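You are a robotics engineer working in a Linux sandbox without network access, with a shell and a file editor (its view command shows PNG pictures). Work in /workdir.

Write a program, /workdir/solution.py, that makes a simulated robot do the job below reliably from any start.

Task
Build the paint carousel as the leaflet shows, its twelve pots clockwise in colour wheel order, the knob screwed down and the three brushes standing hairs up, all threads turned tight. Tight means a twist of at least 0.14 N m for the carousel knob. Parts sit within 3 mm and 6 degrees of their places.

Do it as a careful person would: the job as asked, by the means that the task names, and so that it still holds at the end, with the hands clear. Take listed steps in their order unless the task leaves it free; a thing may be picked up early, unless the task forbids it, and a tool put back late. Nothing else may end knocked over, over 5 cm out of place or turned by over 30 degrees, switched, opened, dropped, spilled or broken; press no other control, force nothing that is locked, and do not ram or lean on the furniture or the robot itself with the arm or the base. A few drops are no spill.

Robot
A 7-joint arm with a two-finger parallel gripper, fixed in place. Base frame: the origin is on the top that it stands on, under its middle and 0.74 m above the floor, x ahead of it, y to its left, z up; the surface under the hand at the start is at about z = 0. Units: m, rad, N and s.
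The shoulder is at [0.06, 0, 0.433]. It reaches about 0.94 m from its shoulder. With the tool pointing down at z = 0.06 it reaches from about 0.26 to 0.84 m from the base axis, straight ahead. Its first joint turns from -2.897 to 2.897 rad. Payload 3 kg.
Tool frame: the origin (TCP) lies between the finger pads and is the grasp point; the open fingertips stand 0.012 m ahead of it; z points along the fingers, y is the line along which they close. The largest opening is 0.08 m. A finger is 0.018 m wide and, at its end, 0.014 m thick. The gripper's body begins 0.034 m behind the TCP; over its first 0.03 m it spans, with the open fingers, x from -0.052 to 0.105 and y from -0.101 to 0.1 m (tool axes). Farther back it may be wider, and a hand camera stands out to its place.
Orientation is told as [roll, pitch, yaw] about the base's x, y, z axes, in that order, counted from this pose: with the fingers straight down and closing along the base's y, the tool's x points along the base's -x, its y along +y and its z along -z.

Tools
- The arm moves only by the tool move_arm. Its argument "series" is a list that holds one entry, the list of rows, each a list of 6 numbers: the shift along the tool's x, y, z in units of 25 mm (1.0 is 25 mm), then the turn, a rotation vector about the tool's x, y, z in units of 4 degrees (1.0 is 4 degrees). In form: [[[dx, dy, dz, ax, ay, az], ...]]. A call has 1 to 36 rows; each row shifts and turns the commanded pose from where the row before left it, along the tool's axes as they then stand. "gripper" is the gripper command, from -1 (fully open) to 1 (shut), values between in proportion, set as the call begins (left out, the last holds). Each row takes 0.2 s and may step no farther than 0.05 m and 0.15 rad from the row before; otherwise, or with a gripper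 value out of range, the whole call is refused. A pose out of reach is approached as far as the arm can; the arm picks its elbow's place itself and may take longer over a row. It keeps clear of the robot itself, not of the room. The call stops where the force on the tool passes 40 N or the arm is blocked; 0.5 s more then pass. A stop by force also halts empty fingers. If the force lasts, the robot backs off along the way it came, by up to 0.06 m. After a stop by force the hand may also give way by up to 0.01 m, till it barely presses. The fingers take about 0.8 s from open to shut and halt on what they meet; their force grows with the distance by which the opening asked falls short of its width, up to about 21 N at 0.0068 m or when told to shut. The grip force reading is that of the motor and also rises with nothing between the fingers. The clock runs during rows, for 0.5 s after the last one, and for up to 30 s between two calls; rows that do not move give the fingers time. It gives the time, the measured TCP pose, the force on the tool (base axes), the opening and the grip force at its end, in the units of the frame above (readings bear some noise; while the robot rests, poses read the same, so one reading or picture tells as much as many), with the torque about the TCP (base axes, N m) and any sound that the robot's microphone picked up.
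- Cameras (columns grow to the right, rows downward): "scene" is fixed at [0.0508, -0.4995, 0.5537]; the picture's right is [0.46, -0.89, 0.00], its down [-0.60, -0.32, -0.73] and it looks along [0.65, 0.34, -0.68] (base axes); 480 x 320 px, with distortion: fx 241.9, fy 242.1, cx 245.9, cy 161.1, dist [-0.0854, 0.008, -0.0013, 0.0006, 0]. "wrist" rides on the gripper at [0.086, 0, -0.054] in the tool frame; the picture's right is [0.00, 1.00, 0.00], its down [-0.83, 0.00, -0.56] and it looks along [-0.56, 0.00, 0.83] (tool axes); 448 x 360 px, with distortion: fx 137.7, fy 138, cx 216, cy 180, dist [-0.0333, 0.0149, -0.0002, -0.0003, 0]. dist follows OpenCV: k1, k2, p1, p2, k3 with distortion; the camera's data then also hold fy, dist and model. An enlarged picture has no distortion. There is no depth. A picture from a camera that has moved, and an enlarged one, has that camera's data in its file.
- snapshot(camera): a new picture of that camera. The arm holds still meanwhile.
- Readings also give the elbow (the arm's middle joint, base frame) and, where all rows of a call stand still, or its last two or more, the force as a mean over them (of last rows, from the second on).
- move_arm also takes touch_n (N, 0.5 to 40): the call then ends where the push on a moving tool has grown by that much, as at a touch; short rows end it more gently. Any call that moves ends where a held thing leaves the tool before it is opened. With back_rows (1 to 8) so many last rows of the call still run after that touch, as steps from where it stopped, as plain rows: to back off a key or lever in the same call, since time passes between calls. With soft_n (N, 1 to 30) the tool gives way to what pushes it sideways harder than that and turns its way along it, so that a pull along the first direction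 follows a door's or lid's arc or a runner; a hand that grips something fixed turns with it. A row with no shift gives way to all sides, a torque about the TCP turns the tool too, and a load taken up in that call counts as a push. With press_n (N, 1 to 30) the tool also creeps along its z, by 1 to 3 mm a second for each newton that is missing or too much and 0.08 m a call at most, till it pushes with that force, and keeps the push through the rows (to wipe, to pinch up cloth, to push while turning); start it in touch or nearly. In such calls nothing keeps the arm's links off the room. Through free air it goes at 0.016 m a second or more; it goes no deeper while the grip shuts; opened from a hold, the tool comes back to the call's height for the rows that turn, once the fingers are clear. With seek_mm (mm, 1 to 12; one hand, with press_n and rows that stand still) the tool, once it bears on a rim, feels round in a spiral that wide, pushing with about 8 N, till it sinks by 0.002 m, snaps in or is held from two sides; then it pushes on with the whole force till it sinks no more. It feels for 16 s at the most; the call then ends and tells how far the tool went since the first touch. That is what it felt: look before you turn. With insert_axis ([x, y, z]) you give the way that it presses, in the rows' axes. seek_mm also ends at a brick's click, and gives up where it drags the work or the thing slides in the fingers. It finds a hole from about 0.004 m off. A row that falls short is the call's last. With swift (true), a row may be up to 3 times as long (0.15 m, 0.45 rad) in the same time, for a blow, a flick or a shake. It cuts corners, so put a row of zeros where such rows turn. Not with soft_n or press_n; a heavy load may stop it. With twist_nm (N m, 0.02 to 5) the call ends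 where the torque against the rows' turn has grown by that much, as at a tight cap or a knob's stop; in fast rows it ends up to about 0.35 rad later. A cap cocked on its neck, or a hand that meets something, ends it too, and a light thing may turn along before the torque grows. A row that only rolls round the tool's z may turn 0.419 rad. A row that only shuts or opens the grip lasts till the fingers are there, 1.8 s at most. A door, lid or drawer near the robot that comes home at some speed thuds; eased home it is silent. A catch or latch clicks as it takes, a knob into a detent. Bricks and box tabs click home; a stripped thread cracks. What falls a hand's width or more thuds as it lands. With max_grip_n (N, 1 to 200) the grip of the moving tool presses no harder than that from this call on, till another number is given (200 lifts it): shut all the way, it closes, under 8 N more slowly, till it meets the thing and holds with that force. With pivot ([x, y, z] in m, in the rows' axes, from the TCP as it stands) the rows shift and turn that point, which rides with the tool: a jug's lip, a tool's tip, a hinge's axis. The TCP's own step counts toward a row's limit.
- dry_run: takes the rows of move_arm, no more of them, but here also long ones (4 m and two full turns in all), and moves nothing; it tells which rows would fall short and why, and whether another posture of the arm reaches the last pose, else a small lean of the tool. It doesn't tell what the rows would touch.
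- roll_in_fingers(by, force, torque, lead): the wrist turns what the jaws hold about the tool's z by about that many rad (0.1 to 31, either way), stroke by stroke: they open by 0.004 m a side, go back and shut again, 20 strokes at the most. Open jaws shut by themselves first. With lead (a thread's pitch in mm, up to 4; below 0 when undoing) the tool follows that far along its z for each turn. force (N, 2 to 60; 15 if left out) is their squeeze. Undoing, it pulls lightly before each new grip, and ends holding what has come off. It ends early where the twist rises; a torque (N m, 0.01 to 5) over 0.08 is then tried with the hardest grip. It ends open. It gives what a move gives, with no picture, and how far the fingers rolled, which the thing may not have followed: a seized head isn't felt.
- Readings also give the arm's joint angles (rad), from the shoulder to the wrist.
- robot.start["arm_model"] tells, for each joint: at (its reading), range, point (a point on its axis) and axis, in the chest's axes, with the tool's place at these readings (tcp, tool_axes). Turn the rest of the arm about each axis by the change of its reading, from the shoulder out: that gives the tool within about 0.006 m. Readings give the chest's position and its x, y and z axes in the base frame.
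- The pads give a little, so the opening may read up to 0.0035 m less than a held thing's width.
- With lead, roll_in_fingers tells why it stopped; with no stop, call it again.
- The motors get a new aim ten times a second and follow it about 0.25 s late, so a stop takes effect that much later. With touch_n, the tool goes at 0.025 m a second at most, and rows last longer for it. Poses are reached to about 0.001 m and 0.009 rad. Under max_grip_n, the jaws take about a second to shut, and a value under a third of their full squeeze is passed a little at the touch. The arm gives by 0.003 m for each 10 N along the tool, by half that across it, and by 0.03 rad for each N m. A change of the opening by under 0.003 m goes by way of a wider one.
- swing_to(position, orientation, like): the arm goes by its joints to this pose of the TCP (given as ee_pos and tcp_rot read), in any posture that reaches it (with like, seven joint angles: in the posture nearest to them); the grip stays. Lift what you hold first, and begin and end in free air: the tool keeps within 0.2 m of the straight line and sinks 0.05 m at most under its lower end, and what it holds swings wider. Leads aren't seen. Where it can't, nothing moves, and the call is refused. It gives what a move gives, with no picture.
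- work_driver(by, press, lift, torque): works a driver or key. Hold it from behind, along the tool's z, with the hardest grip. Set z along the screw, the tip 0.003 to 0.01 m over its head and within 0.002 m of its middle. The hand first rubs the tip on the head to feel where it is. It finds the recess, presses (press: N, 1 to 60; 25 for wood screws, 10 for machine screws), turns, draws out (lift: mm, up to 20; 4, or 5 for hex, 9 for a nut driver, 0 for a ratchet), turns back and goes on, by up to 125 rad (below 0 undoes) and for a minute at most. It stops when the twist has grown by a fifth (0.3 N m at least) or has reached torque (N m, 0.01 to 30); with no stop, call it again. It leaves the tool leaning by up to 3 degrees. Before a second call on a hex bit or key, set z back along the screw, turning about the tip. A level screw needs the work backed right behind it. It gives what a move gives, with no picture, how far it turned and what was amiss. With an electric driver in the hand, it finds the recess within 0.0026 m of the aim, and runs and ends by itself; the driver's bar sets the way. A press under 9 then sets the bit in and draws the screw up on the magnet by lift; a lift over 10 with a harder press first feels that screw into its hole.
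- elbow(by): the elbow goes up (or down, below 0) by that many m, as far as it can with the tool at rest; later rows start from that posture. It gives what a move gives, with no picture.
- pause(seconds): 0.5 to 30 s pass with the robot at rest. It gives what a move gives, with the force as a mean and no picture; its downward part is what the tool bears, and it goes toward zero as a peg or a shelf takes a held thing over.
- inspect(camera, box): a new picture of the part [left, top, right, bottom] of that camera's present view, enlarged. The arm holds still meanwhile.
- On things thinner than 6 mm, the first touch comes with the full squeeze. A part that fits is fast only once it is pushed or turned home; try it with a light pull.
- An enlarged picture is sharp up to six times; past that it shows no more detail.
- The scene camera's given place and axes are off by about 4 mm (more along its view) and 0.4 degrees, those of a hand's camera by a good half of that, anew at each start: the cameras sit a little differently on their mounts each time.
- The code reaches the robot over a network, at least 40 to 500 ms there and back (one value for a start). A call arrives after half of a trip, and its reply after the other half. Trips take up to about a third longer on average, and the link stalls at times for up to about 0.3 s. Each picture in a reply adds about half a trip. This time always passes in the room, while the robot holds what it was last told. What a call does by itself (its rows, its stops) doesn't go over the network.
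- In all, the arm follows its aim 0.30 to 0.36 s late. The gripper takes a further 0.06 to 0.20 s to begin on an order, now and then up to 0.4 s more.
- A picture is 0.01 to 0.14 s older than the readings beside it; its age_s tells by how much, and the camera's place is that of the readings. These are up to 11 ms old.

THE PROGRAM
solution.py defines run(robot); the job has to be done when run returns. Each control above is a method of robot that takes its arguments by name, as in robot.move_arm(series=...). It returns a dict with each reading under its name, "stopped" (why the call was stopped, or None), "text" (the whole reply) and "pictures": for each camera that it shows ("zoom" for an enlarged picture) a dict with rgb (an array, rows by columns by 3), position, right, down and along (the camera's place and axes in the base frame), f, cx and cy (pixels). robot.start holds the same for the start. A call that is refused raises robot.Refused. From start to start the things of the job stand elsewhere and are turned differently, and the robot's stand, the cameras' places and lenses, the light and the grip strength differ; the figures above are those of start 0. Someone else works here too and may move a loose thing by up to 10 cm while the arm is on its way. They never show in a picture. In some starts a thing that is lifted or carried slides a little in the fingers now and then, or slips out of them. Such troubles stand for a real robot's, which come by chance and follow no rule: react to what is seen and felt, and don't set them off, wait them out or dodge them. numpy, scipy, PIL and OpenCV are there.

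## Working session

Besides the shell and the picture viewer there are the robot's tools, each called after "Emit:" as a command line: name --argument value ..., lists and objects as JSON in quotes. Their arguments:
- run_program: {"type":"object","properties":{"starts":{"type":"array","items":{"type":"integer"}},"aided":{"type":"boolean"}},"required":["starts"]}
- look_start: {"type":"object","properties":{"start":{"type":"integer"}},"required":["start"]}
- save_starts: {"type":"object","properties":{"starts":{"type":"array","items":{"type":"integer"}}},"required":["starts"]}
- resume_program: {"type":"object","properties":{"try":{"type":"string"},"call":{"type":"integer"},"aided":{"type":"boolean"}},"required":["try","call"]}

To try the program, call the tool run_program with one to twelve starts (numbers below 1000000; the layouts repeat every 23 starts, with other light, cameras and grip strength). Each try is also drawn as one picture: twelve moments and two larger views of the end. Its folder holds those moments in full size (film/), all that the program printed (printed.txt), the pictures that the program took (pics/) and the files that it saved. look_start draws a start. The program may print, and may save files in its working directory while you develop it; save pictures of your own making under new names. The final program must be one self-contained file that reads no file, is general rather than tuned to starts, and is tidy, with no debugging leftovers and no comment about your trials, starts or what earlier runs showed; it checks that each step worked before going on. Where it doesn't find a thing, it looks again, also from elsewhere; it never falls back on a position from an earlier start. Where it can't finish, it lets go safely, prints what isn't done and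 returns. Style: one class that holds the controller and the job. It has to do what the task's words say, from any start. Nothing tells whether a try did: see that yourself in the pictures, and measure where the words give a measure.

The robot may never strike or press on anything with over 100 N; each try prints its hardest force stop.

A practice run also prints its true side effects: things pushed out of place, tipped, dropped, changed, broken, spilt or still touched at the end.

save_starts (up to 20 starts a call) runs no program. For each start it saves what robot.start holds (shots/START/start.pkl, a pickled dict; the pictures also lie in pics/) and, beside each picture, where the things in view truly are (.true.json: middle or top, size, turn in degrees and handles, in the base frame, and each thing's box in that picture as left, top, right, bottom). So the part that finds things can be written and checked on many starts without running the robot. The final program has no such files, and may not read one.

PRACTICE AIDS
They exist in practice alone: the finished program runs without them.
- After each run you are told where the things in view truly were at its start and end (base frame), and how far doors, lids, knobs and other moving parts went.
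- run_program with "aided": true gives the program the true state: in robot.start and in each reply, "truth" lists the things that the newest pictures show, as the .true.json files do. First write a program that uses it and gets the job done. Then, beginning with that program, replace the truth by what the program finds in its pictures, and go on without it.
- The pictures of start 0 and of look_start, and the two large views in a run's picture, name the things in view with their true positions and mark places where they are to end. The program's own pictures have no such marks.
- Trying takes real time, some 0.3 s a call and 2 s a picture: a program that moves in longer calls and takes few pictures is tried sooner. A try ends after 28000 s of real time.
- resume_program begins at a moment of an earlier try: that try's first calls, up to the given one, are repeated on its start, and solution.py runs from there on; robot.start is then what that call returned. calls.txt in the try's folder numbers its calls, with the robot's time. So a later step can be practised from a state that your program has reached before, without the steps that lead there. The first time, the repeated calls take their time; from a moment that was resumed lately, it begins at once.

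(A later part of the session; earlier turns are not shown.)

```bash
cd /workdir; cat src/30_sight.py src/40_measure.py
```

```text
    # ------------------------------------------------------------ seeing

    def make_view(self, picture):
        """A picture with its colours set by the table's, and what the hand hides in it."""
        rgb = picture["rgb"].astype(np.float32) + 1
        self.balance(rgb)
        axes = np.array([picture["right"], picture["down"], picture["along"]])
        view = Record(rgb=cv2.GaussianBlur(rgb * self.gain, (0, 0), .8), f=picture["f"],
                      centre=np.array([picture["cx"], picture["cy"]]),
                      position=np.array(picture["position"]),
                      axes=Rotation.from_matrix(axes).as_matrix())
        view.clear = np.zeros(rgb.shape[:2], np.uint8)
        view.clear[2:-2, 2:-2] = 1
        view.clear[np.arange(len(rgb)) > view.centre[1] + .72 * view.f] = 0
        tool = view.axes.T @ CAMERA_AXES
        fingers = (finger_points(self.opening) - CAMERA) @ tool.T + view.position
        for finger in np.split(fingers, 2):
            self.hide(view, finger, .003 if self.lens.any() else .007)
        return view

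    def balance(self, rgb):
        """Follows the camera's exposure and cast by the colour of the green table."""
        pixels = rgb[::4, ::4].reshape(-1, 3)
        pixels = pixels[(pixels[:, 1] > 25) & (pixels.max(1) < 250)]
        tint = np.log(pixels[:, [0, 2]] / pixels[:, 1:2])
        if self.tint is None:
            green = tint[(tint[:, 0] < -.08) & (tint[:, 1] < 0) & (tint[:, 0] > -.7)]
            self.tint = np.median(green, 0)
        guess = self.tint
        for _ in range(3):
            table = np.linalg.norm(tint - guess, axis=1) < .1
            if table.sum() < rgb.size / 48 * .04:
                return
            guess = np.median(tint[table], 0)
        if np.linalg.norm(guess - self.tint) < .15:
            self.gain = TABLE_RGB / np.median(pixels[table], 0)

    def hide(self, view, points, margin=0.):
        """Marks the outline of these points as hidden in a view."""
        eye, axes = self.eye(view)
        depth = (points - eye) @ axes[2]
        if depth.min() > .005:
            hull = cv2.convexHull(np.int32(np.clip(self.project(view, points), -5000, 5000)))
            cv2.fillConvexPoly(view.clear, hull, 0)
            cv2.polylines(view.clear, [hull], True, 0, 1 + int(2 * margin * view.f / depth.mean()))

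    def eye(self, view, lens=None):
        """A view's true place and axes, given the camera's offset on its mount."""
        lens = self.lens if lens is None else lens
        return (view.position + lens[:3] @ view.axes,
                Rotation.from_rotvec(lens[3:]).as_matrix() @ view.axes)

    def project(self, view, points, lens=None):
        eye, axes = self.eye(view, lens)
        local = (points - eye) @ axes.T
        return local[..., :2] / np.maximum(local[..., 2:], 1e-3) * view.f + view.centre

    def chart(self, views, height, low, high, cell):
        """The views laid together on a level plane, as hue, saturation and value."""
        size = tuple(int(n) for n in np.ceil((np.asarray(high) - low) / cell))
        x, y = np.meshgrid(*[np.float32(low[k] + cell * np.arange(size[k])) for k in (0, 1)])
        total, weights = np.zeros(x.shape + (3,), np.float32), np.zeros_like(x)
        for view in views:
            eye, axes = self.eye(view)
            pinhole = np.array([[view.f, 0, view.centre[0]], [0, view.f, view.centre[1]], [0, 0, 1]])
            plane = axes @ np.c_[[cell, 0, 0], [0, cell, 0], np.r_[low, height] - eye]
            laid = cv2.warpPerspective(np.dstack([view.rgb, np.float32(view.clear)]), pinhole @ plane,
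                                       size, flags=cv2.INTER_LINEAR | cv2.WARP_INVERSE_MAP)
            dx, dy, dz = x - eye[0], y - eye[1], height - eye[2]
            ahead = dx * axes[2, 0] + dy * axes[2, 1] + dz * axes[2, 2] > 0
            weight = np.float32((laid[..., 3] > .99) * ahead * (view.f / (dx**2 + dy**2 + dz**2))**2)
            total += laid[..., :3] * weight[..., None]
            weights += weight
        seen = weights > 0
        rgb = np.where(seen[..., None], total / np.maximum(weights, 1e-6)[..., None], TABLE_RGB)
        return Record(hsv=cv2.cvtColor(rgb, cv2.COLOR_RGB2HSV), seen=seen, xy=np.dstack([x, y]))

    def map_room(self, views):
        """Finds the table's edges and the leaflet, and with them the walls."""
        chart = self.chart(views, 0, (-.7, -1.2), (1.3, 1.2), .004)
        green = colour_match(chart.hsv, ((105, 160), (.2, .55), (45, 200))) * chart.seen > .5
        green = cv2.morphologyEx(np.uint8(green), cv2.MORPH_OPEN, np.ones((7, 7)))
        _, labels, stats, _ = cv2.connectedComponentsWithStats(green)
        points = chart.xy[labels == 1 + np.argmax(stats[1:, cv2.CC_STAT_AREA])]
        centre, size, angle = cv2.minAreaRect(points)
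        self.table = box_planes(np.array(centre), np.radians(angle), np.array(size) / 2, 0, 0)[2:]
        self.bounds = points.min(0) - .02, points.max(0) + .02
        paper = colour_match(chart.hsv, ((0, 360), (0, .17), (125, 400))) * self.on_table(chart.xy, .02)
        paper = cv2.morphologyEx(np.uint8(paper > .5), cv2.MORPH_CLOSE, np.ones((5, 5)))
        paper = cv2.morphologyEx(paper, cv2.MORPH_OPEN, np.ones((3, 3)))
        _, labels, stats, _ = cv2.connectedComponentsWithStats(paper)
        sheet = chart.xy[labels == 1 + np.argmax(stats[1:, cv2.CC_STAT_AREA])]
        long_sides = self.table[int(size[0] > size[1])::2]
        rear = min(long_sides, key=lambda edge: edge[3] - edge[:2] @ sheet.mean(0))
        back, along = rear[:2], np.array([-rear[1], rear[0]])
        depth = sheet @ back
        front = np.percentile(depth, .5)
        ends = np.percentile(sheet[depth < front + .03] @ along, [.5, 99.5])
        self.leaflet = Record(middle=back * front + along * ends.mean(), back=back, along=along,
                              half=(LEAFLET.width + abs(LEAFLET.width - np.ptp(ends))) / 2)
        self.walls = [np.r_[back, 0, front + LEAFLET.depth]]

    def on_table(self, xy, margin=0.):
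        return (xy @ self.table[:, :2].T - self.table[:, 3] < -margin).all(-1)

    def open_ground(self, xy):
        """Where on the table a loose thing can be."""
        offset = xy - self.leaflet.middle
        behind = ((offset @ self.leaflet.back > -.005)
                  & (np.abs(offset @ self.leaflet.along) < self.leaflet.half))
        under = ((xy > np.add(STAND.low[:2], .003)) & (xy < np.subtract(STAND.high[:2], .003))).all(-1)
        return self.on_table(xy, .005) & ~behind & ~under

    def find_rack(self, views):
        """The brush rack's middle and direction; returns how well it shows."""
        cell = .003
        chart = self.chart(views, RACK.top, *self.bounds, cell)
        match = colour_match(chart.hsv, RACK.colour)
        ground, best = self.open_ground(chart.xy), (0,)
        grid = np.stack(np.meshgrid(*[np.arange(-32, 33) * cell] * 2), -1)
        for angle in np.radians(np.arange(0, 180, 4)):
            local = np.abs(grid @ np.c_[heading(angle), heading(angle + np.pi / 2)])
            inside = (local < [.066, .017]).all(-1)
            around = (local < [.088, .042]).all(-1) & (local > [.072, .027]).any(-1)
            kernel = np.float32(inside / inside.sum() - around / around.sum())
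            _, score, _, (i, j) = cv2.minMaxLoc(cv2.filter2D(match, -1, kernel) * ground)
            if score > best[0]:
                best = score, chart.xy[j, i].astype(float), angle
        if best[0] > .4:
            self.rack = Record(xy=best[1], angle=best[2])
        return best[0]

    def find_parts(self, views, parts, bounds=None):
        """Shares the discs seen in these views out among the given parts.

        Returns {name: (xy, score)} for those that show well enough.
        """
        cell, charts, responses = .002, {}, []
        for part in parts:
            radius, height = part.shape.face
            height += part.shape.rest
            if height not in charts:
                charts[height] = self.chart(views, height, *(bounds or self.bounds), cell)
            chart = charts[height]
            responses.append(disc_response(colour_match(chart.hsv, part.colour), radius, cell))
        ground = self.open_ground(chart.xy)
        if self.rack:
            rack = box_planes(self.rack.xy, self.rack.angle, RACK.half, 0, 0)[2:]
            ground &= (chart.xy @ rack[:, :2].T - rack[:, 3]).max(-1) > .004
        for other in self.parts.values():
            if other.xy is not None and other.state != "held" and not any(other is p for p in parts):
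                ground &= np.linalg.norm(chart.xy - other.xy, axis=-1) > other.shape.face[0] + .005
        responses = np.array(responses) * ground
        spots = peaks(responses.max(0), len(parts) + 8, .034 / cell)
        spots = [(slice(max(j - 5, 0), j + 6), slice(max(i - 5, 0), i + 6)) for i, j in spots]
        scores = np.array([[response[spot].max() for spot in spots] for response in responses])
        found = {}
        for k, n in zip(*linear_sum_assignment(-scores)):
            if scores[k, n] > .25:
                best = np.argmax(responses[k][spots[n]])
                found[parts[k].name] = chart.xy[spots[n]].reshape(-1, 2)[best].astype(float), scores[k, n]
        return found

    # ------------------------------------------------------------ measuring

    def snap(self, point=None, radius=0.):
        """A wrist picture, enlarged about a ball in the room, or of the whole view."""
        size, optics = np.array([448, 360]), self.robot.start["pictures"]["wrist"]
        low, half = np.zeros(2), size / 2
        if point is not None:
            local = CAMERA_AXES @ (self.axes.T @ (point - self.tcp) - CAMERA)
            depth = max(local[2], .02)
            stretch = np.linalg.norm(local) / depth
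            half = size / 2 * np.clip(radius * stretch / depth * optics["f"] / 180, 1 / 6, 1)
            middle = local[:2] / depth * optics["f"] + [optics["cx"], optics["cy"]]
            low = np.clip(middle - half, 0, size - 2 * half)
        box = [int(round(edge)) for edge in (*low, *(low + 2 * half))]
        return self.make_view(self.robot.inspect(camera="wrist", box=box)["pictures"]["zoom"])

    def edges(self, view, points, tangents, reach, lens=None):
        """The strongest edge across the outline near each point: pixels, normals, weights."""
        pixels = self.project(view, points, lens)
        along = self.project(view, points + 1e-4 * tangents, lens) - pixels
        along /= np.linalg.norm(along, axis=1, keepdims=True) + 1e-12
        normals = np.c_[along[:, 1], -along[:, 0]]
        steps = np.arange(-reach - 1, reach + 1.01, .5)
        profile = 0
        for shift in (-1, 0, 1):
            where = np.float32(pixels[:, None] + shift * along[:, None] + steps[:, None] * normals[:, None])
            profile += cv2.remap(view.rgb, where[..., 0], where[..., 1], cv2.INTER_LINEAR,
                                 borderMode=cv2.BORDER_REPLICATE) / 3
        slope = np.linalg.norm(profile[:, 2:] - profile[:, :-2], axis=2) / (profile[:, 1:-1].mean(2) + 60)
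        steps, rows = steps[1:-1], np.arange(len(points))
        best = 1 + np.argmax((slope * np.exp(-.5 * (steps / reach)**2))[:, 1:-1], 1)
        before, peak, after = (slope[rows, best + k] for k in (-1, 0, 1))
        offsets = steps[best] + .5 * np.clip(.5 * (before - after) / np.minimum(before - 2 * peak + after, -1e-9), -1, 1)
        index = np.int32(np.clip(pixels.round(), 0, np.array(view.clear.shape[::-1]) - 1))
        visible = view.clear[index[:, 1], index[:, 0]] > 0
        weights = visible * (peak >= before) * (peak >= after) * np.minimum(peak / .05, 1)
        return Record(pixels=pixels + offsets[:, None] * normals, normals=normals, weights=weights,
                      offsets=offsets, visible=visible)

    def fit(self, views, outlines, place, guess, reaches=(.002, .001, .0005), spread=None, free_lens=False):
        """Moves an outline onto the edges in the views.

        place(x) gives the outline's turn and shift for the unknowns x; with free_lens the last
        six of them are the camera's offset.  spread holds them near the guess.  Returns x and
        the share of the visible outline that lies on an edge.
        """
        x = guess = np.array(guess, float)

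        def lens(x):
            return x[-6:] if free_lens else self.lens

        def posed(x):
            turn, shift = place(x)
            return [(points @ turn.T + shift, tangents @ turn.T) for points, tangents in outlines]

        def find(x, reach):
            return [self.edges(view, points, tangents, max(2., round(reach * scale)), lens(x))
                    for view, (points, tangents), scale in zip(views, posed(x), scales)]

        def misses(x):
            rows = [((self.project(view, points, lens(x)) - edge.pixels) * edge.normals).sum(1) * edge.weights
                    for view, (points, _), edge in zip(views, posed(x), found)]
            return np.concatenate(rows + ([] if spread is None else [(x - guess) / spread]))

        scales = [view.f / np.linalg.norm(points.mean(0) - view.position)
                  for view, (points, _) in zip(views, posed(x))]
        for reach in reaches:
            found = find(x, reach)
            x = least_squares(misses, x, loss="cauchy", x_scale=1e-3, max_nfev=12,
                              f_scale=max(.6, reach * np.mean(scales) / 4)).x
        support = [np.sum(edge.weights * (np.abs(edge.offsets) < max(1.2, .0005 * scale)))
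                   / max(edge.visible.sum(), 20) for edge, scale in zip(find(x, .001), scales)]
        return x, min(support)

    def locate(self, view, part, xy, z, window=.012):
        """An upright part near xy with its underside at z: its exact xy, or None."""
        radius, height = part.shape.face
        cell, margin = max(.0005, radius / 60), window + radius * 1.1 + .012
        chart = self.chart([view], z + height, xy - margin, xy + margin, cell)
        response = disc_response(colour_match(chart.hsv, part.colour), radius, cell)
        response *= np.linalg.norm(chart.xy - xy, axis=-1) < window
        if response.max() < .25:
            return None
        rough = chart.xy[response > response.max() - .02].mean(0)
        shown = outline(part.shape.rims, self.eye(view)[0] - np.r_[rough, z])
        found, support = self.fit([view], [shown], lambda x: (np.eye(3), np.r_[x, z]), rough,
                                  (max(.002, radius / 20), .0015, .001, .0005))
        return found if support > .3 else None

    def calibrate(self):
        """Finds the camera's offset on its mount from views all round the brush block."""
        block, views = self.parts["block"], []
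        for k, turn in enumerate(np.linspace(-1.5, 3.2, 6)):
            lean, height, back = (.35, .17, 0) if k % 2 else (0, .27, .1)
            try:
                self.look_down(block.xy, height, lean, back, turn)
            except RuntimeError:
                continue
            views.append(self.snap(np.r_[block.xy, .04], .05))
        rough = [self.find_parts([view], [block], (block.xy - .07, block.xy + .07)) for view in views]
        places = [self.locate(view, block, found["block"][0], 0) if found else None
                  for view, found in zip(views, rough)]
        views = [view for view, xy in zip(views, places) if xy is not None]
        if len(views) < 4:
            raise RuntimeError("the brush block was not seen from enough sides")
        rim = ring_outline([[0, 0, .04]], block.shape.rims[0][0])
        guess = np.r_[np.mean([xy for xy in places if xy is not None], 0), self.lens]
        x, support = self.fit(views, [rim] * len(views), lambda x: (np.eye(3), np.r_[x[:2], 0]), guess,
                              (.012, .008, .005, .003, .002, .001, .0005, .0005),
                              np.r_[1, 1, [.004] * 3, [.006] * 3], free_lens=True)
        if support < .6:
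            raise RuntimeError("the views of the brush block disagree")
        block.xy, self.lens = x[:2], x[2:]

    def fit_leaflet(self, views):
        """Sets the leaflet's lower edge exactly, and the walls behind and beside the table."""
        sheet = self.leaflet
        edge = np.c_[np.linspace(-.19, .19, 60)[:, None] * sheet.along, np.zeros(60)]
        line = edge, np.tile(np.r_[sheet.along, 0], (60, 1))
        x, _ = self.fit(views, [line] * len(views),
                        lambda x: (turn_z(x[1]), np.r_[sheet.middle + x[0] * sheet.back, 0]),
                        (0, 0), (.012, .006, .003), (.01, .03))
        turn = turn_z(x[1])[:2, :2]
        sheet.middle, sheet.back, sheet.along = sheet.middle + x[0] * sheet.back, turn @ sheet.back, turn @ sheet.along
        self.walls[0] = np.r_[sheet.back, 0, sheet.back @ sheet.middle + LEAFLET.depth]

    def refresh(self):
        """Takes in the whole view and follows the loose parts that were moved."""
        view = self.snap()
        self.hide_tall(view)
        middle = self.tcp[:2]
        near = [part for part in self.loose() if part.xy is not None
                and np.linalg.norm(part.xy - middle) < .4]
        moved = False
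        if near:
            for name, (xy, score) in self.find_parts([view], near, (middle - .34, middle + .34)).items():
                part = self.parts[name]
                if score > .6 and .012 < np.linalg.norm(xy - part.xy) < .15:
                    part.xy, moved = xy, True
        return moved

    def hide_tall(self, view):
        """Hides the stand, the held part and the growing carousel in a view."""
        self.hide(view, box_skin(STAND.low, STAND.high, 1))
        if self.held:
            self.hide(view, self.load() @ self.axes.T + self.tcp, .002)
        for part in self.parts.values():
            if part.state == "mounted":
                self.hide_part(view, part)

    def hide_part(self, view, part):
        for radius, z0, z1 in part.shape.solids:
            self.hide(view, ring_outline([[*part.xy, part.z + z] for z in (z0, z1)], radius + .002)[0])

    def measure_post(self):
        """Finds the post's tip from above, and what now lies around it."""
        self.look_down(self.foot.xy, .3)
        view = self.snap()
        found = self.find_parts([view], [self.foot], (self.foot.xy - .24, self.foot.xy + .24))
        if self.parts["turntable"].state != "mounted":
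            if not found:
                raise RuntimeError("the foot is not where it was")
            if np.linalg.norm(found["foot"][0] - self.foot.xy) > .015:
                self.foot.xy = found["foot"][0]
                self.look_down(self.foot.xy, .3)
        self.refresh()
        view = self.snap(np.r_[self.foot.xy, POST.top], .02)
        chart = self.chart([view], POST.top, self.foot.xy - .025, self.foot.xy + .025, .0004)
        response = disc_response(chart.hsv[..., 2] * (1 - chart.hsv[..., 1]), .0035, .0004)
        response *= np.linalg.norm(chart.xy - self.foot.xy, axis=-1) < .008
        rough = chart.xy[response == response.max()][0]
        tip = ring_outline([[0, 0, POST.top]], self.foot.shape.rims[0][0])
        xy, support = self.fit([view], [tip], lambda x: (np.eye(3), np.r_[x, 0]), rough, (.001, .0005, .0005))
        if support < .4:
            raise RuntimeError("the post's tip does not show")
        self.foot.xy = xy

    def measure_hold(self):
        """Measures how the held part sits between the fingers."""
        part, hold = self.held, self.hold
        middle = (np.array([0, 0, part.shape.solids[-1][2] / 2]) - hold.offset) @ tool_axes(0., hold.lean)
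        size = max(np.hypot(radius, (z1 - z0) * .3) for radius, z0, z1 in part.shape.solids)
        view = self.snap(self.tcp + self.axes @ middle * (part.kind != "brush"), min(size + .012, .06))
        tool = view.axes.T @ CAMERA_AXES
        tcp = view.position - tool @ CAMERA
        tool = self.axes

        def place(x):
            turn = tool @ tool_axes(0., x[3]).T
            return turn, tcp - turn @ x[:3]

        best, start = None, np.r_[hold.offset, hold.lean]
        seeds = [(0, 0, 0)] + [(forward, up, tilt) for up in (0, .004, -.004, .008)
                               for forward in (0, .003, -.003) for tilt in (0, .12, -.12, .25, -.25)][1:]
        for forward, up, tilt in seeds:
            guess = start + [forward, 0, up, tilt]
            turn, shift = place(guess)
            shown = outline(part.shape.rims, (self.eye(view)[0] - shift) @ turn)
            x, support = self.fit([view], [shown], place, guess, spread=(.003, .0005, .001, .015))
            if best is None or support > best[1] + .08:
                best = x, support
            if best[1] > .6:
                break
        if best[1] < .3:
            raise RuntimeError(f"the {part.name} does not sit properly in the hand")
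        self.hold = Record(offset=best[0][:3], lean=best[0][3])

    def fit_turned(self, view, shown, period):
        """Fits an outline that is centred on the post and may be turned any way about it."""
        scores = []
        angles = np.arange(0, period, .0012 / np.linalg.norm(shown[0][:, :2], axis=1).mean())
        scale = view.f / (view.position[2] - shown[0][:, 2].mean())
        for angle in angles:
            turn = turn_z(angle)
            edge = self.edges(view, shown[0] @ turn.T + np.r_[self.foot.xy, 0], shown[1] @ turn.T,
                              max(2., round(.0012 * scale)))
            scores.append(edge.weights.sum() / max(edge.visible.sum(), 1))
        return angles[np.argmax(scores)]

    def read_wheel(self):
        """Looks down on the turntable: finds its pockets, and which pots sit in theirs."""
        self.look_down(self.foot.xy, .3)
        view = self.snap(np.r_[self.foot.xy, .06], .135)
        top, steps = POCKETS.floor + .046, -np.arange(12) * np.pi / 6
        chart = self.chart([view], top, self.foot.xy - .14, self.foot.xy + .14, .001)
        angles = np.radians(np.arange(360))
        cells = np.int32((.14 + POCKETS.ring * heading(angles)) / .001)
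        shows = np.array([disc_response(colour_match(chart.hsv, pot.colour), .017, .001)[cells[:, 1], cells[:, 0]]
                          for pot in self.pots])
        mounted = np.array([pot.state == "mounted" for pot in self.pots])
        if mounted.any():
            total = sum(np.roll(shows[k], 30 * k) for k in np.flatnonzero(mounted))
            angle = angles[np.argmax(total)]
        else:
            pockets = ring_outline(circle([0, 0, POCKETS.rim], POCKETS.ring, steps), POCKETS.radius)
            angle = self.fit_turned(view, pockets, np.pi / 6) + steps
            angle = angle[np.argmax(heading(angle) @ self.leaflet.back)]
        seated = mounted & (shows[np.arange(12), np.int32(np.degrees(angle + steps).round()) % 360] > .3)
        centres = circle([0, 0, 0], POCKETS.ring, steps)
        shown = joined(*[ring_outline([centre + [0, 0, top if full else POCKETS.rim]],
                                      .0167 if full else POCKETS.radius) for centre, full in zip(centres, seated)])
        x, support = self.fit([view], [shown], lambda x: (turn_z(x[2]), np.r_[x[:2], 0]),
                              np.r_[self.foot.xy, angle], (.003, .002, .001, .001))
        if support < .3 or np.linalg.norm(x[:2] - self.foot.xy) > .004:
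            raise RuntimeError("the turntable's pockets do not show")
        self.wheel_angle, self.pockets = x[2], x[:2] + POCKETS.ring * heading(x[2] + steps)
        for pot, pocket, full in zip(self.pots, self.pockets, seated):
            if full:
                pot.xy = pocket
        return view, seated

    def read_block(self):
        """Looks down on the mounted block: the places of its three brush holes."""
        self.look_down(self.foot.xy, .3)
        view = self.snap(np.r_[self.foot.xy, BRUSH_HOLES.rim], .04)
        for brush in self.brushes:
            if brush.state == "mounted":
                self.hide_part(view, brush)
        steps = np.arange(3) * 2 * np.pi / 3
        holes = ring_outline(circle([0, 0, BRUSH_HOLES.rim], BRUSH_HOLES.ring, steps), BRUSH_HOLES.radius)
        angle = self.fit_turned(view, holes, 2 * np.pi / 3)
        shown = joined(holes, ring_outline([[0, 0, BRUSH_HOLES.rim]], SHAPES["block"].rims[0][0]))
        x, support = self.fit([view], [shown], lambda x: (turn_z(x[2]), np.r_[x[:2], 0]),
                              np.r_[self.foot.xy, angle])
        if support < .4 or np.linalg.norm(x[:2] - self.foot.xy) > .003:
            raise RuntimeError("the block's holes do not show")
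        return x[:2] + BRUSH_HOLES.ring * heading(x[2] + steps)
```

```bash
cd /workdir; cat src/50_move.py src/60_job.py
```

```text
    # ------------------------------------------------------------ moving

    def read(self, reading):
        """Takes in the robot's reply; notices when the held part has left the hand."""
        self.reading = reading
        self.tcp, self.joints = np.array(reading["ee_pos"]), np.array(reading["joint angles"])
        self.axes = Rotation.from_euler("xyz", reading["tcp_rot"]).as_matrix() @ TOOL_DOWN
        about = bearing(self.tcp) - self.joints[4] - self.joints[6]
        yaw = about + wrap(np.arctan2(-self.axes[0, 1], self.axes[1, 1]) - about)
        self.pose = np.r_[self.tcp, yaw, np.arctan2(self.axes[2, 0], -self.axes[2, 2])]
        self.opening = reading["gripper_width"]
        if self.held and self.opening < max(self.held.shape.grip[0], .005):
            part, self.held = self.held, None
            part.state, part.xy, part.z = "loose", None, part.shape.rest
            raise RuntimeError(f"the {part.name} slipped out of the fingers")
        return reading

    def follow(self, poses, **options):
        """Runs the tool through closely spaced poses; False if it was stopped."""
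        for first in range(0, len(poses), 36):
            rows, place, axes = [], self.tcp, self.axes
            for pose in poses[first:first + 36]:
                goal = tool_axes(pose[3], pose[4])
                turn = Rotation.from_matrix(axes.T @ goal).as_rotvec(degrees=True)
                rows.append([float(n) for n in (*((pose[:3] - place) @ axes / .025), *(turn / 4))])
                place, axes = pose[:3], goal
            if self.read(self.robot.move_arm(series=[rows], **options))["stopped"]:
                return False
            if np.linalg.norm(self.tcp - place) > .012:
                return False
        return True

    @staticmethod
    def line(start, end, step=.03):
        """Poses on the straight way from start (left out) to end."""
        count = max(np.linalg.norm(end[:3] - start[:3]) / step, np.linalg.norm(end[3:] - start[3:]) / .11, 1)
        return np.linspace(start, end, int(np.ceil(count)) + 1)[1:]

    @staticmethod
    def arc(start, end, step=.03):
        """Poses on a way that curves round the arm's base."""
        polar = [np.r_[np.linalg.norm(pose[:2] - WAIST), bearing(pose), pose[2:]] for pose in (start, end)]
        change = polar[1] - polar[0]
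        length = np.linalg.norm([change[0], change[1] * max(polar[0][0], polar[1][0]), change[2]])
        count = max(length / step, np.linalg.norm(change[3:]) / .11, 1)
        way = np.linspace(*polar, int(np.ceil(count)) + 1)[1:]
        return np.c_[WAIST + way[:, :1] * heading(way[:, 1]), way[:, 2:]]

    def go(self, pose):
        if not self.follow(self.line(self.pose, pose)):
            raise RuntimeError("the arm was held up")

    def feel(self, pose, step=.005, force=4.):
        """Moves slowly and stops at a touch; False if there was one."""
        return self.follow(self.line(self.pose, pose, step), touch_n=force)

    def settle(self, pose):
        """Takes out the arm's small errors at a pose."""
        for _ in range(3):
            if np.linalg.norm(self.tcp - pose[:3]) > .0003 or np.abs(self.pose[3:] - pose[3:]).max() > .004:
                self.follow(self.line(self.pose, pose))

    def set_jaws(self, opening):
        """Opens the jaws to a width; 0 shuts them hard."""
        command = float(np.clip(1 - opening / .04, -1, 1))
        self.read(self.robot.move_arm(series=[[[0.] * 6] * 3], gripper=command))

    def swing(self, pose, joints):
        """Goes to a pose in the given posture, by the joints, if that way is clear."""
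        way = np.linspace(self.joints, joints, 16)
        tcp, tool, _, _ = self.forward(way)
        if self.hand_gaps(tcp, tool, self.opening, self.load()).min() < .02 or self.arm_gaps(way).min() < .01:
            return False
        turn = Rotation.from_matrix(tool_axes(pose[3], pose[4]) @ TOOL_DOWN).as_euler("xyz")
        try:
            reading = self.robot.swing_to(position=pose[:3].tolist(), orientation=turn.tolist(),
                                          like=joints.tolist())
        except self.robot.Refused:
            return False
        return not self.read(reading)["stopped"]

    def travel(self, goal):
        """Goes up, across and down to a pose, as low as is safe."""
        load, start = self.load(), self.pose.copy()
        local = np.vstack([HAND, finger_points(self.opening)] + ([] if load is None else [load]))
        hang = max(-(local @ tool_axes(0., pose[4]).T)[:, 2].min() for pose in (start, goal))
        far = np.linalg.norm(goal[:2] - start[:2]) > .02 or np.abs(goal[3:] - start[3:]).max() > .1
        for level in np.arange(min(start[2], goal[2]) if not far else .075 + hang, .56, .025):
            ends = [np.r_[pose[:2], max(level, pose[2]), pose[3:]] for pose in (start, goal)]
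            way = self.arc(*ends, step=.015)
            least = self.pose_gaps(np.array(ends), self.opening, load).min(0)
            if np.any(self.pose_gaps(way, self.opening, load).min(0) < np.minimum(least * .8, .025)):
                continue
            joints, reached = self.inverse(way)
            if least.min() > MIN_GAP and reached[-1] and (self.arm_gaps(joints)[reached] > .02).all():
                break
        else:
            raise RuntimeError("there is no clear way for the arm")
        if ends[0][2] > start[2] + .002:
            self.go(ends[0])
        arrived = self.follow(self.arc(self.pose, ends[1]))
        if self.reading["stopped"] and np.linalg.norm(self.reading["ft_force"]) > 10:
            raise RuntimeError("the arm met something on its way")
        arrived &= np.abs(self.pose[3:] - goal[3:]).max() < .04
        if not arrived or np.abs(self.joints - joints[-1]).max() > .45:
            if not self.swing(ends[1], joints[-1]) and not arrived:
                raise RuntimeError("the arm cannot get there")
        if np.linalg.norm(self.tcp - goal[:3]) > .002:
            self.go(goal)

    def look_down(self, xy, height, lean=.35, back=0., turn=None):
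        """Puts the camera over a place, or back from it, at this height or the least one that is safe."""
        side = bearing(xy)
        turns = np.arange(-1.75, 3.4, .25)
        wish = self.pose[3] - bearing(self.pose) if turn is None else turn
        turns = turns[np.argsort(np.abs(turns - wish))][:None if turn is None else 5]
        for level in np.arange(height, .55, .04):
            yaws = side + turns
            camera = np.c_[xy - back * heading(yaws), level + 0 * yaws]
            poses = np.c_[camera - tool_axes(yaws, lean) @ CAMERA, yaws, lean + 0 * yaws]
            poses = poses[self.pose_gaps(poses, self.opening, self.load()).min(1) > .025]
            if len(poses):
                joints, reached = self.inverse(poses)
                poses = poses[reached & (self.arm_gaps(joints) > .025)]
            if len(poses):
                self.travel(poses[0])
                return
        raise RuntimeError("the camera cannot get a view from above")

    # ------------------------------------------------------------ planning grips

    def way_out(self, pose, opening, load, lift, skip):
        """Poses that lead from a pose up into free air: a lift, maybe a step aside, then up."""
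        local = np.vstack([HAND, finger_points(opening)] + ([] if load is None else [load]))
        clear = max(.068 - (local @ tool_axes(0., pose[4]).T)[:, 2].min(), pose[2] + lift + .03)
        asides = [np.zeros(2)] + [distance * heading(pose[3] + k * np.pi / 4)
                                  for distance in (.02, .045, .08, .12) for k in (4, 0, 3, 5, 1, 7, 2, 6)]
        best = None
        for aside in asides:
            for rise in (lift, lift + .02)[:1 + aside.any()]:
                corners = [pose + np.r_[0, 0, rise, 0, 0], pose + np.r_[aside, rise, 0, 0],
                           np.r_[pose[:2] + aside, clear, pose[3:]]]
                above = np.r_[corners[2][:2], max(clear, .26), pose[3:]]
                way = np.vstack([corners[:1], self.line(corners[0], corners[1], .012),
                                 self.line(corners[1], above, .018)])
                gap = self.pose_gaps(way, opening, load, skip).min()
                if gap > MIN_GAP and (best is None or gap > best[0] + .002):
                    best = gap, corners if aside.any() else corners[2:]
            if best and best[0] > min(.008, self.pose_gaps(pose[None], opening, None, skip).min() - .002):
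                break

    def plan_reach(self, part, hold, xy, z, taking):
        """The best way for the hand to take a part from a place, or to leave it there."""
        opening, load = self.jaw_opening(part), self.load_points(part, hold)
        yaws = bearing(xy) + np.arange(-1.85, 3.5, np.radians(5))
        poses = np.c_[np.tile(np.r_[xy, z + hold.offset[2]], (len(yaws), 1)), yaws, hold.lean + 0 * yaws]
        gaps = self.pose_gaps(poses, opening, skip=[part.name])
        poses, gaps = poses[gaps.min(1) > MIN_GAP], gaps[gaps.min(1) > MIN_GAP]
        if not len(poses):
            return None
        joints, reached = self.inverse(poses)
        gaps = np.c_[gaps, self.arm_gaps(joints)]
        slack = np.minimum(joints - self.model["range"][:, 0], self.model["range"][:, 1] - joints).min(1)
        costs = ((np.maximum(.018 - gaps, 0) / .01)**2).sum(1) + np.maximum(.35 - slack, 0) * 3
        costs += .05 * np.abs(poses[:, 3] - bearing(xy) - self.pose[3] + bearing(self.pose))
        costs += .1 * np.abs(joints[:, 4])
        usable = np.flatnonzero(reached & (gaps.min(1) > MIN_GAP))
        mounting = not taking and z > .02
        skip = [part.name] + ["rack"] * (part.kind == "brush")
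        lift = POST.top + .012 - z if mounting and part.kind != "pot" else .02 if mounting else part.shape.free
        for k in usable[np.argsort(costs[usable])][:12]:
            full = self.way_out(poses[k], 2 * part.shape.grip[0], load, lift, skip)
            empty = full and self.way_out(poses[k], opening, None, max(lift, .01), [part.name])
            if empty:
                joints, reached = self.inverse(np.array([*full, *empty]))
                if reached.all() and self.arm_gaps(joints).min() > MIN_GAP:
                    return Record(pose=poses[k], full=full, empty=empty, hold=hold, cost=costs[k])
        return None

    @staticmethod
    def jaw_opening(part):
        return 2 * part.shape.grip[0] + (.012 if part.kind == "pot" else .016)

    @staticmethod
    def usual_hold(part, lean):
        """The grip on a standing part, high enough for the fingertips to miss the table."""
        tip = .012 * np.cos(lean) + .0095 * abs(np.sin(lean)) + .0025
        return Record(offset=np.array([0, 0, max(part.shape.grip[1], tip - part.z)]), lean=lean)

    def plan_drop(self, part, hold, xy, z):
        """As plan_reach; a part that goes on the post is let go as low as the hand can take it."""
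        for height in np.arange(z, POST.shoulder - .008, .004) if z > .02 and part.kind in SEATS else ():
            plan = self.plan_reach(part, hold, xy, height, False)
            if plan:
                plan.cost += (height - z) * 60
                return plan
        return self.plan_reach(part, hold, xy, z, False)

    def plan_move(self, part, xy, z, leans):
        """The grip that suits both the taking and the leaving of a part, or None."""
        best = None
        for rank, lean in enumerate(leans):
            if best and best[0] < .4 * rank:
                break
            hold = self.usual_hold(part, lean)
            take = self.plan_reach(part, hold, part.xy, part.z, True)
            leave = take and self.plan_drop(part, hold, xy, z)
            if leave and (best is None or take.cost + leave.cost + .4 * rank < best[0]):
                best = take.cost + leave.cost + .4 * rank, take

    def free_spots(self, part, near):
        """Places on the table with room for a part and the hand, best first."""
        grid = np.stack(np.meshgrid(*[np.arange(a, b, .02) for a, b in zip(*self.bounds)]), -1).reshape(-1, 2)
        radius, reach = part.shape.solids[0][0], np.linalg.norm(grid - WAIST, axis=1)
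        grid = grid[self.open_ground(grid) & self.on_table(grid, radius + .06) & (reach > .3) & (reach < .72)
                    & (np.linalg.norm(grid - self.foot.xy, axis=1) > .21 + radius)]
        column = np.stack([np.c_[grid, np.full(len(grid), z)] for z in (.012, .08)], 1)
        room = self.gaps(column, radius + .06, [part.name]).min(1) + .06
        cost = np.linalg.norm(grid - near, axis=1) - 6 * room
        spots = []
        for xy in grid[np.argsort(cost)][np.sort(cost) < np.inf][:150]:
            if all(np.linalg.norm(xy - other) > .06 for other in spots):
                spots.append(xy)
        return spots[:6]

    # ------------------------------------------------------------ handling parts

    def take(self, part, xy, z, leans):
        """Picks a part up with a grip that can leave it at the given place; False if there is none."""
        for _ in range(4):
            plan = self.plan_move(part, xy, z, leans)
            if plan is None:
                return False
            self.set_jaws(self.jaw_opening(part))
            self.travel(plan.empty[-1])
            others_moved = self.refresh()
            radius, height = part.shape.face
            view = self.snap(np.r_[part.xy, part.z + height], radius + .022)
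            self.hide_tall(view)
            found = self.locate(view, part, part.xy, part.z)
            if found is None:
                part.xy = None
                raise RuntimeError(f"the {part.name} is not where it was")
            shift, part.xy = np.r_[found - plan.pose[:2], 0, 0, 0], found
            if not others_moved and self.pose_gaps((plan.pose + shift)[None], self.jaw_opening(part),
                                                   skip=[part.name]).min() > MIN_GAP * .7:
                break
        else:
            raise RuntimeError(f"the {part.name} does not keep still")
        pose = plan.pose + shift
        self.settle(plan.empty[-1] + shift)
        for corner in [*plan.empty[-2::-1], plan.pose]:
            if not self.feel(corner + shift):
                for way_back in plan.empty:
                    if way_back[2] >= self.tcp[2] - .003:
                        self.go(way_back + shift)
                raise RuntimeError(f"the hand touched something on its way to the {part.name}")
        self.settle(pose)
        self.set_jaws(0)
        if abs(self.opening + .0007 - 2 * part.shape.grip[0]) > .003:
            self.set_jaws(self.jaw_opening(part))
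            for corner in plan.empty:
                self.go(corner + shift)
            raise RuntimeError(f"the jaws missed the {part.name}")
        offset = (self.tcp - np.r_[part.xy, part.z]) @ turn_z(self.pose[3]) * [1, 0, 1]
        if part.kind == "washer" and part.z > 0:
            self.peg = part.xy
        self.held, self.hold, part.state = part, Record(offset=offset, lean=self.pose[4]), "held"
        self.follow(self.line(self.pose, pose + [0, 0, part.shape.free, 0, 0], .006))
        for corner in plan.full:
            self.go(corner + shift)
        return True

    def pose_for(self, xy, z, yaw):
        """The pose that has the held part upright with its underside at this place."""
        return np.r_[np.r_[xy, z] + turn_z(yaw) @ self.hold.offset, yaw, self.hold.lean]

    def underside(self):
        return self.tcp[2] - self.hold.offset[2]

    def bring(self, xy, z):
        """Carries the held part over a place; returns the plan for leaving it there."""
        part = self.held
        for _ in range(3):
            plan, before = self.plan_drop(part, self.hold, xy, z), self.hold
            if plan is None:
                raise RuntimeError(f"the hand has no room to set the {part.name} down")
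            self.travel(plan.full[-1])
            self.measure_hold()
            if abs(self.hold.lean - before.lean) < .05 and np.linalg.norm(self.hold.offset - before.offset) < .003:
                break
        plan.z = plan.pose[2] - before.offset[2]
        for corner in plan.full[-2::-1]:
            self.feel(corner)
        return plan

    def insert(self, xy, yaw, rim, depth):
        """Lowers the held part past a rim that may catch it, feeling round for the way in."""
        self.feel(self.pose_for(xy, rim + .004, yaw))
        if self.underside() > rim + .008:
            raise RuntimeError(f"something is in the way of the {self.held.name}")
        nudges = [np.zeros(2)] + [radius * heading(k * 2 * np.pi / count + radius * 500)
                                  for radius, count in ((.0008, 5), (.0017, 8)) for k in range(count)]
        for nudge in nudges:
            self.settle(self.pose_for(xy + nudge, max(self.underside() + .001 * nudge.any(), rim + .0025), yaw))
            self.feel(self.pose_for(xy + nudge, rim - depth - .001, yaw), .0015, 4.)
            if self.underside() < rim - depth + .0012:
                return xy + nudge
        raise RuntimeError(f"the {self.held.name} does not go in")

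    def lower(self, xy, yaw, z, seated):
        """Lowers the held part to a height; if it is to be seated there, till it bears."""
        for _ in range(6):
            before = self.underside()
            if before < z + .005 or (not self.feel(self.pose_for(xy, z + .004 * seated, yaw), force=6.)
                                     and self.underside() > before - .001):
                break
        if self.underside() > z + .007:
            raise RuntimeError(f"the {self.held.name} is held up on its way down")
        if seated:
            self.feel(self.pose_for(xy, z - .002, yaw), .0015, 3.)

    def release(self, plan, xy, z, state):
        part, self.held = self.held, None
        part.xy, part.z, part.state = np.array(xy), z, state
        shift = np.r_[self.tcp[:2] - plan.pose[:2], 0, 0, self.pose[4] - plan.pose[4]]
        self.set_jaws(self.jaw_opening(part))
        self.follow(self.line(self.pose, self.pose + [0, 0, .012 * (len(plan.empty) == 1), 0, 0], .006))
        for corner in plan.empty:
            self.go(corner + shift)

    def put_down(self, spots):
        """Stands the held part on the table at the first of these spots that the hand can use."""
        part = self.held
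        xy = next((xy for xy in spots if self.plan_reach(part, self.hold, xy, 0, False)), None)
        if xy is None:
            raise RuntimeError(f"there is no room for the {part.name}")
        plan = self.bring(xy, 0)
        self.lower(xy, plan.pose[3], 0, True)
        self.release(plan, xy, 0, "loose")

    def move_aside(self, part):
        """Carries a part to an open place on the table."""
        spots = self.free_spots(part, part.xy)
        if not any(self.take(part, xy, 0, UPRIGHT) for xy in spots[:3]):
            raise RuntimeError(f"the hand cannot get at the {part.name}")
        self.put_down(spots)

    def fetch(self, part, xy, z, leans=None):
        """Picks a part up for a place, by way of an open spot if it stands awkwardly."""
        leans = leans or part.shape.leans
        if not self.take(part, xy, z, leans):
            self.move_aside(part)
            if not self.take(part, xy, z, leans):
                raise RuntimeError(f"no grip on the {part.name} suits its place")

    # ------------------------------------------------------------ the job

    def survey(self):
        """Sweeps the camera over the table from high up."""
        def station(side):
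            return np.r_[WAIST + .35 * heading(side), .5, side, .08]

        self.go(np.r_[self.tcp[:2], max(self.tcp[2], .42), self.pose[3:]])
        views = []
        for direction in (-1, 1):
            side = 0 if direction < 0 else np.pi / 6
            while abs(side) < 2.2:
                if not self.follow(self.arc(self.pose, station(side), .04)):
                    break
                for box in ([0, 0, 448, 360], [122, 0, 310, 151], [142, 118, 290, 237]):
                    views.append(self.make_view(self.robot.inspect(camera="wrist", box=box)["pictures"]["zoom"]))
                hsv = cv2.cvtColor(views[-3].rgb[60:225], cv2.COLOR_RGB2HSV)
                green = colour_match(hsv, ((105, 160), (.2, .55), (45, 200))) > .5
                if (green[:, 250:] if direction > 0 else green[:, :182]).mean() < .04:
                    break
                side += direction * np.pi / 6
        return views

    def find_all(self, views):
        if not self.rack or all(brush.state == "loose" for brush in self.brushes):
            self.find_rack(views)
            if self.rack:
                for k, brush in enumerate(self.brushes):
                    brush.xy = self.rack.xy + (k - 1) * RACK.pitch * heading(self.rack.angle)
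        large = [part for part in [self.foot, *self.loose()] if part.state == "loose" and part.shape.face[0] > .027]
        small = [part for part in self.loose() if part.shape.face[0] < .027]
        for part in large + small:
            part.xy = None
        for group in (large, small):
            for name, (xy, _) in (self.find_parts(views, group) if group else {}).items():
                self.parts[name].xy = xy

    def get_bearings(self):
        """Maps the table, calibrates the camera, and maps it again with the calibrated camera."""
        views = self.survey()
        self.map_room(views)
        self.find_all(views)
        if self.foot.xy is None or self.parts["block"].xy is None:
            raise RuntimeError("the foot or the brush block was not found")
        self.calibrate()
        self.map_room(views)
        self.fit_leaflet(views)
        self.find_all(views)

    def make_room(self):
        """Moves away the parts that the turntable would land on or cover."""
        for _ in range(8):
            crowding = [part for part in self.loose() if part.kind != "turntable" and part.xy is not None
                        and np.linalg.norm(part.xy - self.foot.xy) < .14 + part.shape.face[0]]
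            if not crowding:
                return
            self.move_aside(max(crowding, key=lambda part: part.shape.face[1]))
            self.measure_post()

    def thread_on(self, part):
        """Slides the washer, turntable, sleeve or block down the post."""
        seat = SEATS[part.kind]
        if part.kind in ("washer", "turntable"):
            self.measure_post()
        if part.kind == "turntable":
            self.make_room()
        self.fetch(part, self.foot.xy, seat)
        plan = self.bring(self.foot.xy, seat)
        yaw = plan.pose[3]
        xy = self.insert(self.foot.xy, yaw, POST.top, .005)
        xy = self.insert(xy, yaw, POST.shoulder, .004)
        self.lower(xy, yaw, plan.z, plan.z < seat + .001)
        self.release(plan, self.foot.xy, seat, "mounted")

    def seat_pot(self, pot):
        if self.wheel_angle is None:
            self.read_wheel()
        number = self.pots.index(pot)
        self.fetch(pot, self.pockets[number], POCKETS.floor)
        plan = self.bring(self.pockets[number], POCKETS.floor)
        xy = self.insert(self.pockets[number], plan.pose[3], POCKETS.rim, .005)
        self.lower(xy, plan.pose[3], POCKETS.floor - .002, True)
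        self.release(plan, xy, POCKETS.floor, "mounted")
        if not self.read_wheel()[1][number]:
            raise RuntimeError(f"the {pot.name} pot is not in its pocket")

    def screw_knob(self, knob):
        self.fetch(knob, self.foot.xy, SEATS["knob"], (0,))
        plan = self.bring(self.foot.xy, SEATS["knob"])
        self.insert(self.foot.xy, plan.pose[3], POST.top, .003)
        self.held, knob.state, knob.xy, knob.z = None, "mounted", self.foot.xy, SEATS["knob"]
        rolled = 0
        while rolled < 70:
            reading = self.read(self.robot.roll_in_fingers(by=18, force=15, torque=.19, lead=POST.lead_mm))
            rolled += max(reading["fingers rolled"], 3)
            if reading["stopped"]:
                break
        self.set_jaws(0)
        twists = []
        for _ in range(12):
            self.read(self.robot.move_arm(series=[[[0, 0, 0, 0, 0, .6], [0] * 6, [0] * 6]]))
            twists.append(self.reading["ft_torque"][2])
            if np.sum(np.array(twists) > POST.tight + .04) >= 2:
                break
        self.set_jaws(self.jaw_opening(knob))
        self.go(self.pose + [0, 0, .05, 0, 0])

    def stand_brush(self, brush):
        holes = self.read_block()
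        taken = [other.xy for other in self.brushes if other.state == "mounted"]
        holes = [xy for xy in holes if all(np.linalg.norm(xy - other) > .015 for other in taken)]
        xy = max(holes, key=lambda xy: np.linalg.norm(xy - WAIST))
        self.fetch(brush, xy, BRUSH_HOLES.floor)
        plan = self.bring(xy, BRUSH_HOLES.floor)
        xy = self.insert(xy, plan.pose[3], BRUSH_HOLES.rim, .005)
        self.lower(xy, plan.pose[3], BRUSH_HOLES.floor, True)
        self.release(plan, xy, BRUSH_HOLES.floor, "mounted")

    def build(self):
        self.get_bearings()
        steps = {"pot": self.seat_pot, "knob": self.screw_knob, "brush": self.stand_brush}
        for part in list(self.parts.values())[1:]:
            steps.get(part.kind, self.thread_on)(part)


def run(robot):
    CarouselBuilder(robot).build()
```

```bash
cd /workdir; cat dev/q1.py dev/data.py dev/m.py; ls runs | head -60; ls shots
```

```text
import sys,time; sys.path.insert(0,'/workdir/dev')
from p0 import *
import sol
np.set_printoptions(precision=3,suppress=True,linewidth=200)
NM={'foot':'carousel foot','washer':'bronze washer','turntable':'pot turntable','sleeve':'spacer sleeve','block':'brush block','knob':'carousel knob'}
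def setup(s):
    st=pickle.load(open(f'/workdir/shots/{s}/start.pkl','rb')); c=sol.CarouselBuilder(NS(start=st))
    V=[c.make_view(und(p)) for az,ps in survey(s) for p in ps]
    c.map_room(V); c.fit_leaflet(V); rk=c.find_rack(V); sc={}
    for names in (['foot','turntable','block'],list(sol.WHEEL)+['washer','sleeve','knob']):
        for n,(xy,q) in c.find_parts(V,[c.parts[n] for n in names]).items(): c.parts[n].xy=xy; sc[n]=q
    return c,V,rk,sc
if __name__=='__main__':
  ims=[]
  for s in range(int(sys.argv[1]),int(sys.argv[2])):
    t=time.time(); c,V,rk,sc=setup(s); T=truth(s)
    err={n:(np.linalg.norm(p.xy-T[NM.get(n,n)][:2])*1e3 if p.xy is not None else 999) for n,p in c.parts.items() if NM.get(n,n) in T or p.xy is None}
    lo=sorted(sc,key=sc.get)[:3]
    print(s,'%.1fs'%(time.time()-t),'tab',c.table[:2,3]+c.table[2:,3],'leaf %.3f gap %.3f'%(c.leaflet.half,(c.leaflet.middle-c.parts['foot'].xy)@c.leaflet.back),'rack %.2f'%rk,'low',[(n,round(float(sc[n]),2)) for n in lo],'bad',{n:round(e) for n,e in err.items() if e>7})
    ch=c.chart(V,0.03,*c.bounds,0.003); im=np.clip(cv2.cvtColor(ch.hsv,cv2.COLOR_HSV2RGB),0,255).astype('uint8'); px=lambda xy:tuple(int(v) for v in (xy-c.bounds[0])/0.003)
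    for n,p in c.parts.items():
        if p.xy is not None: cv2.circle(im,px(p.xy),int(p.shape.face[0]/0.003)+3,{'knob':(255,0,0),'sleeve':(0,255,255),'block':(255,0,255)}.get(n,(255,255,255)),1)
    L=c.leaflet; cv2.line(im,px(L.middle-L.along*L.half),px(L.middle+L.along*L.half),(255,0,0),1)
    cv2.line(im,px(c.rack.xy-.07*sol.heading(c.rack.angle)),px(c.rack.xy+.07*sol.heading(c.rack.angle)),(0,255,0),1)
    im[~c.on_table(ch.xy)]//=3
    ims.append(im[::-1].copy())
  mont(ims[:8],'/workdir/view/m.png',4); mont(ims[8:16] or ims,'/workdir/view/m1.png',4); mont(ims[16:] or ims,'/workdir/view/m2.png',4)
import pickle,glob,json,numpy as np
def survey(s): return pickle.load(open(glob.glob(f'/workdir/runs/01[01]_start{s}/survey.pkl')[0],'rb'))
def truth(s):
    T={}
    for k in range(s%23,70,23):
        for f in glob.glob(f'/workdir/shots/{k}/pics/*.true.json'):
            for t in json.load(open(f))['things']: T[t['name'].replace(' paint pot','')]=np.array(t['centre'])
    return T
POTS='red coral orange amber yellow lime green teal blue indigo violet magenta'.split()
import sys,glob,numpy as np
from PIL import Image,ImageDraw
def mont(fs,out,cols=4,scale=1,gain=1):
    ims=[Image.open(f).convert('RGB') if isinstance(f,str) else Image.fromarray(f) for f in fs]
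    w=int(max(i.width for i in ims)*scale);h=int(max(i.height for i in ims)*scale)
    M=Image.new('RGB',(w*min(cols,len(ims)),h*((len(ims)+cols-1)//cols)))
    for k,i in enumerate(ims):
        i=i.resize((int(i.width*scale),int(i.height*scale)),Image.LANCZOS)
        if gain!=1: i=Image.fromarray(np.clip(np.array(i)*float(gain),0,255).astype('uint8'))
        ImageDraw.Draw(i).text((3,3),fs[k].split('/')[-1] if isinstance(fs[k],str) else str(k),fill=(255,255,0))
        M.paste(i,(k%cols*w,k//cols*h))
    M.save(out)
if __name__=='__main__':
    cols=int(sys.argv[1]); scale=float(sys.argv[2])
    mont(sys.argv[3:],'/workdir/view/m.png',cols,scale)
002_start1
004_start10
005_start10
006_start10
007_start9
008_start10
009_start10
010_start0
010_start1
010_start10
010_start11
010_start2
010_start3
010_start4
010_start5
010_start6
010_start7
010_start8
010_start9
011_start12
011_start13
011_start14
011_start15
011_start16
011_start17
011_start18
011_start19
011_start20
011_start21
011_start22
012_start10
013_start10
014_start10
015_start10
016_start10
017_start10
018_start0
0
1
10
11
12
13
14
15
16
17
18
19
2
20
21
22
23
24
25
3
4
46
5
6
7
8
9
```

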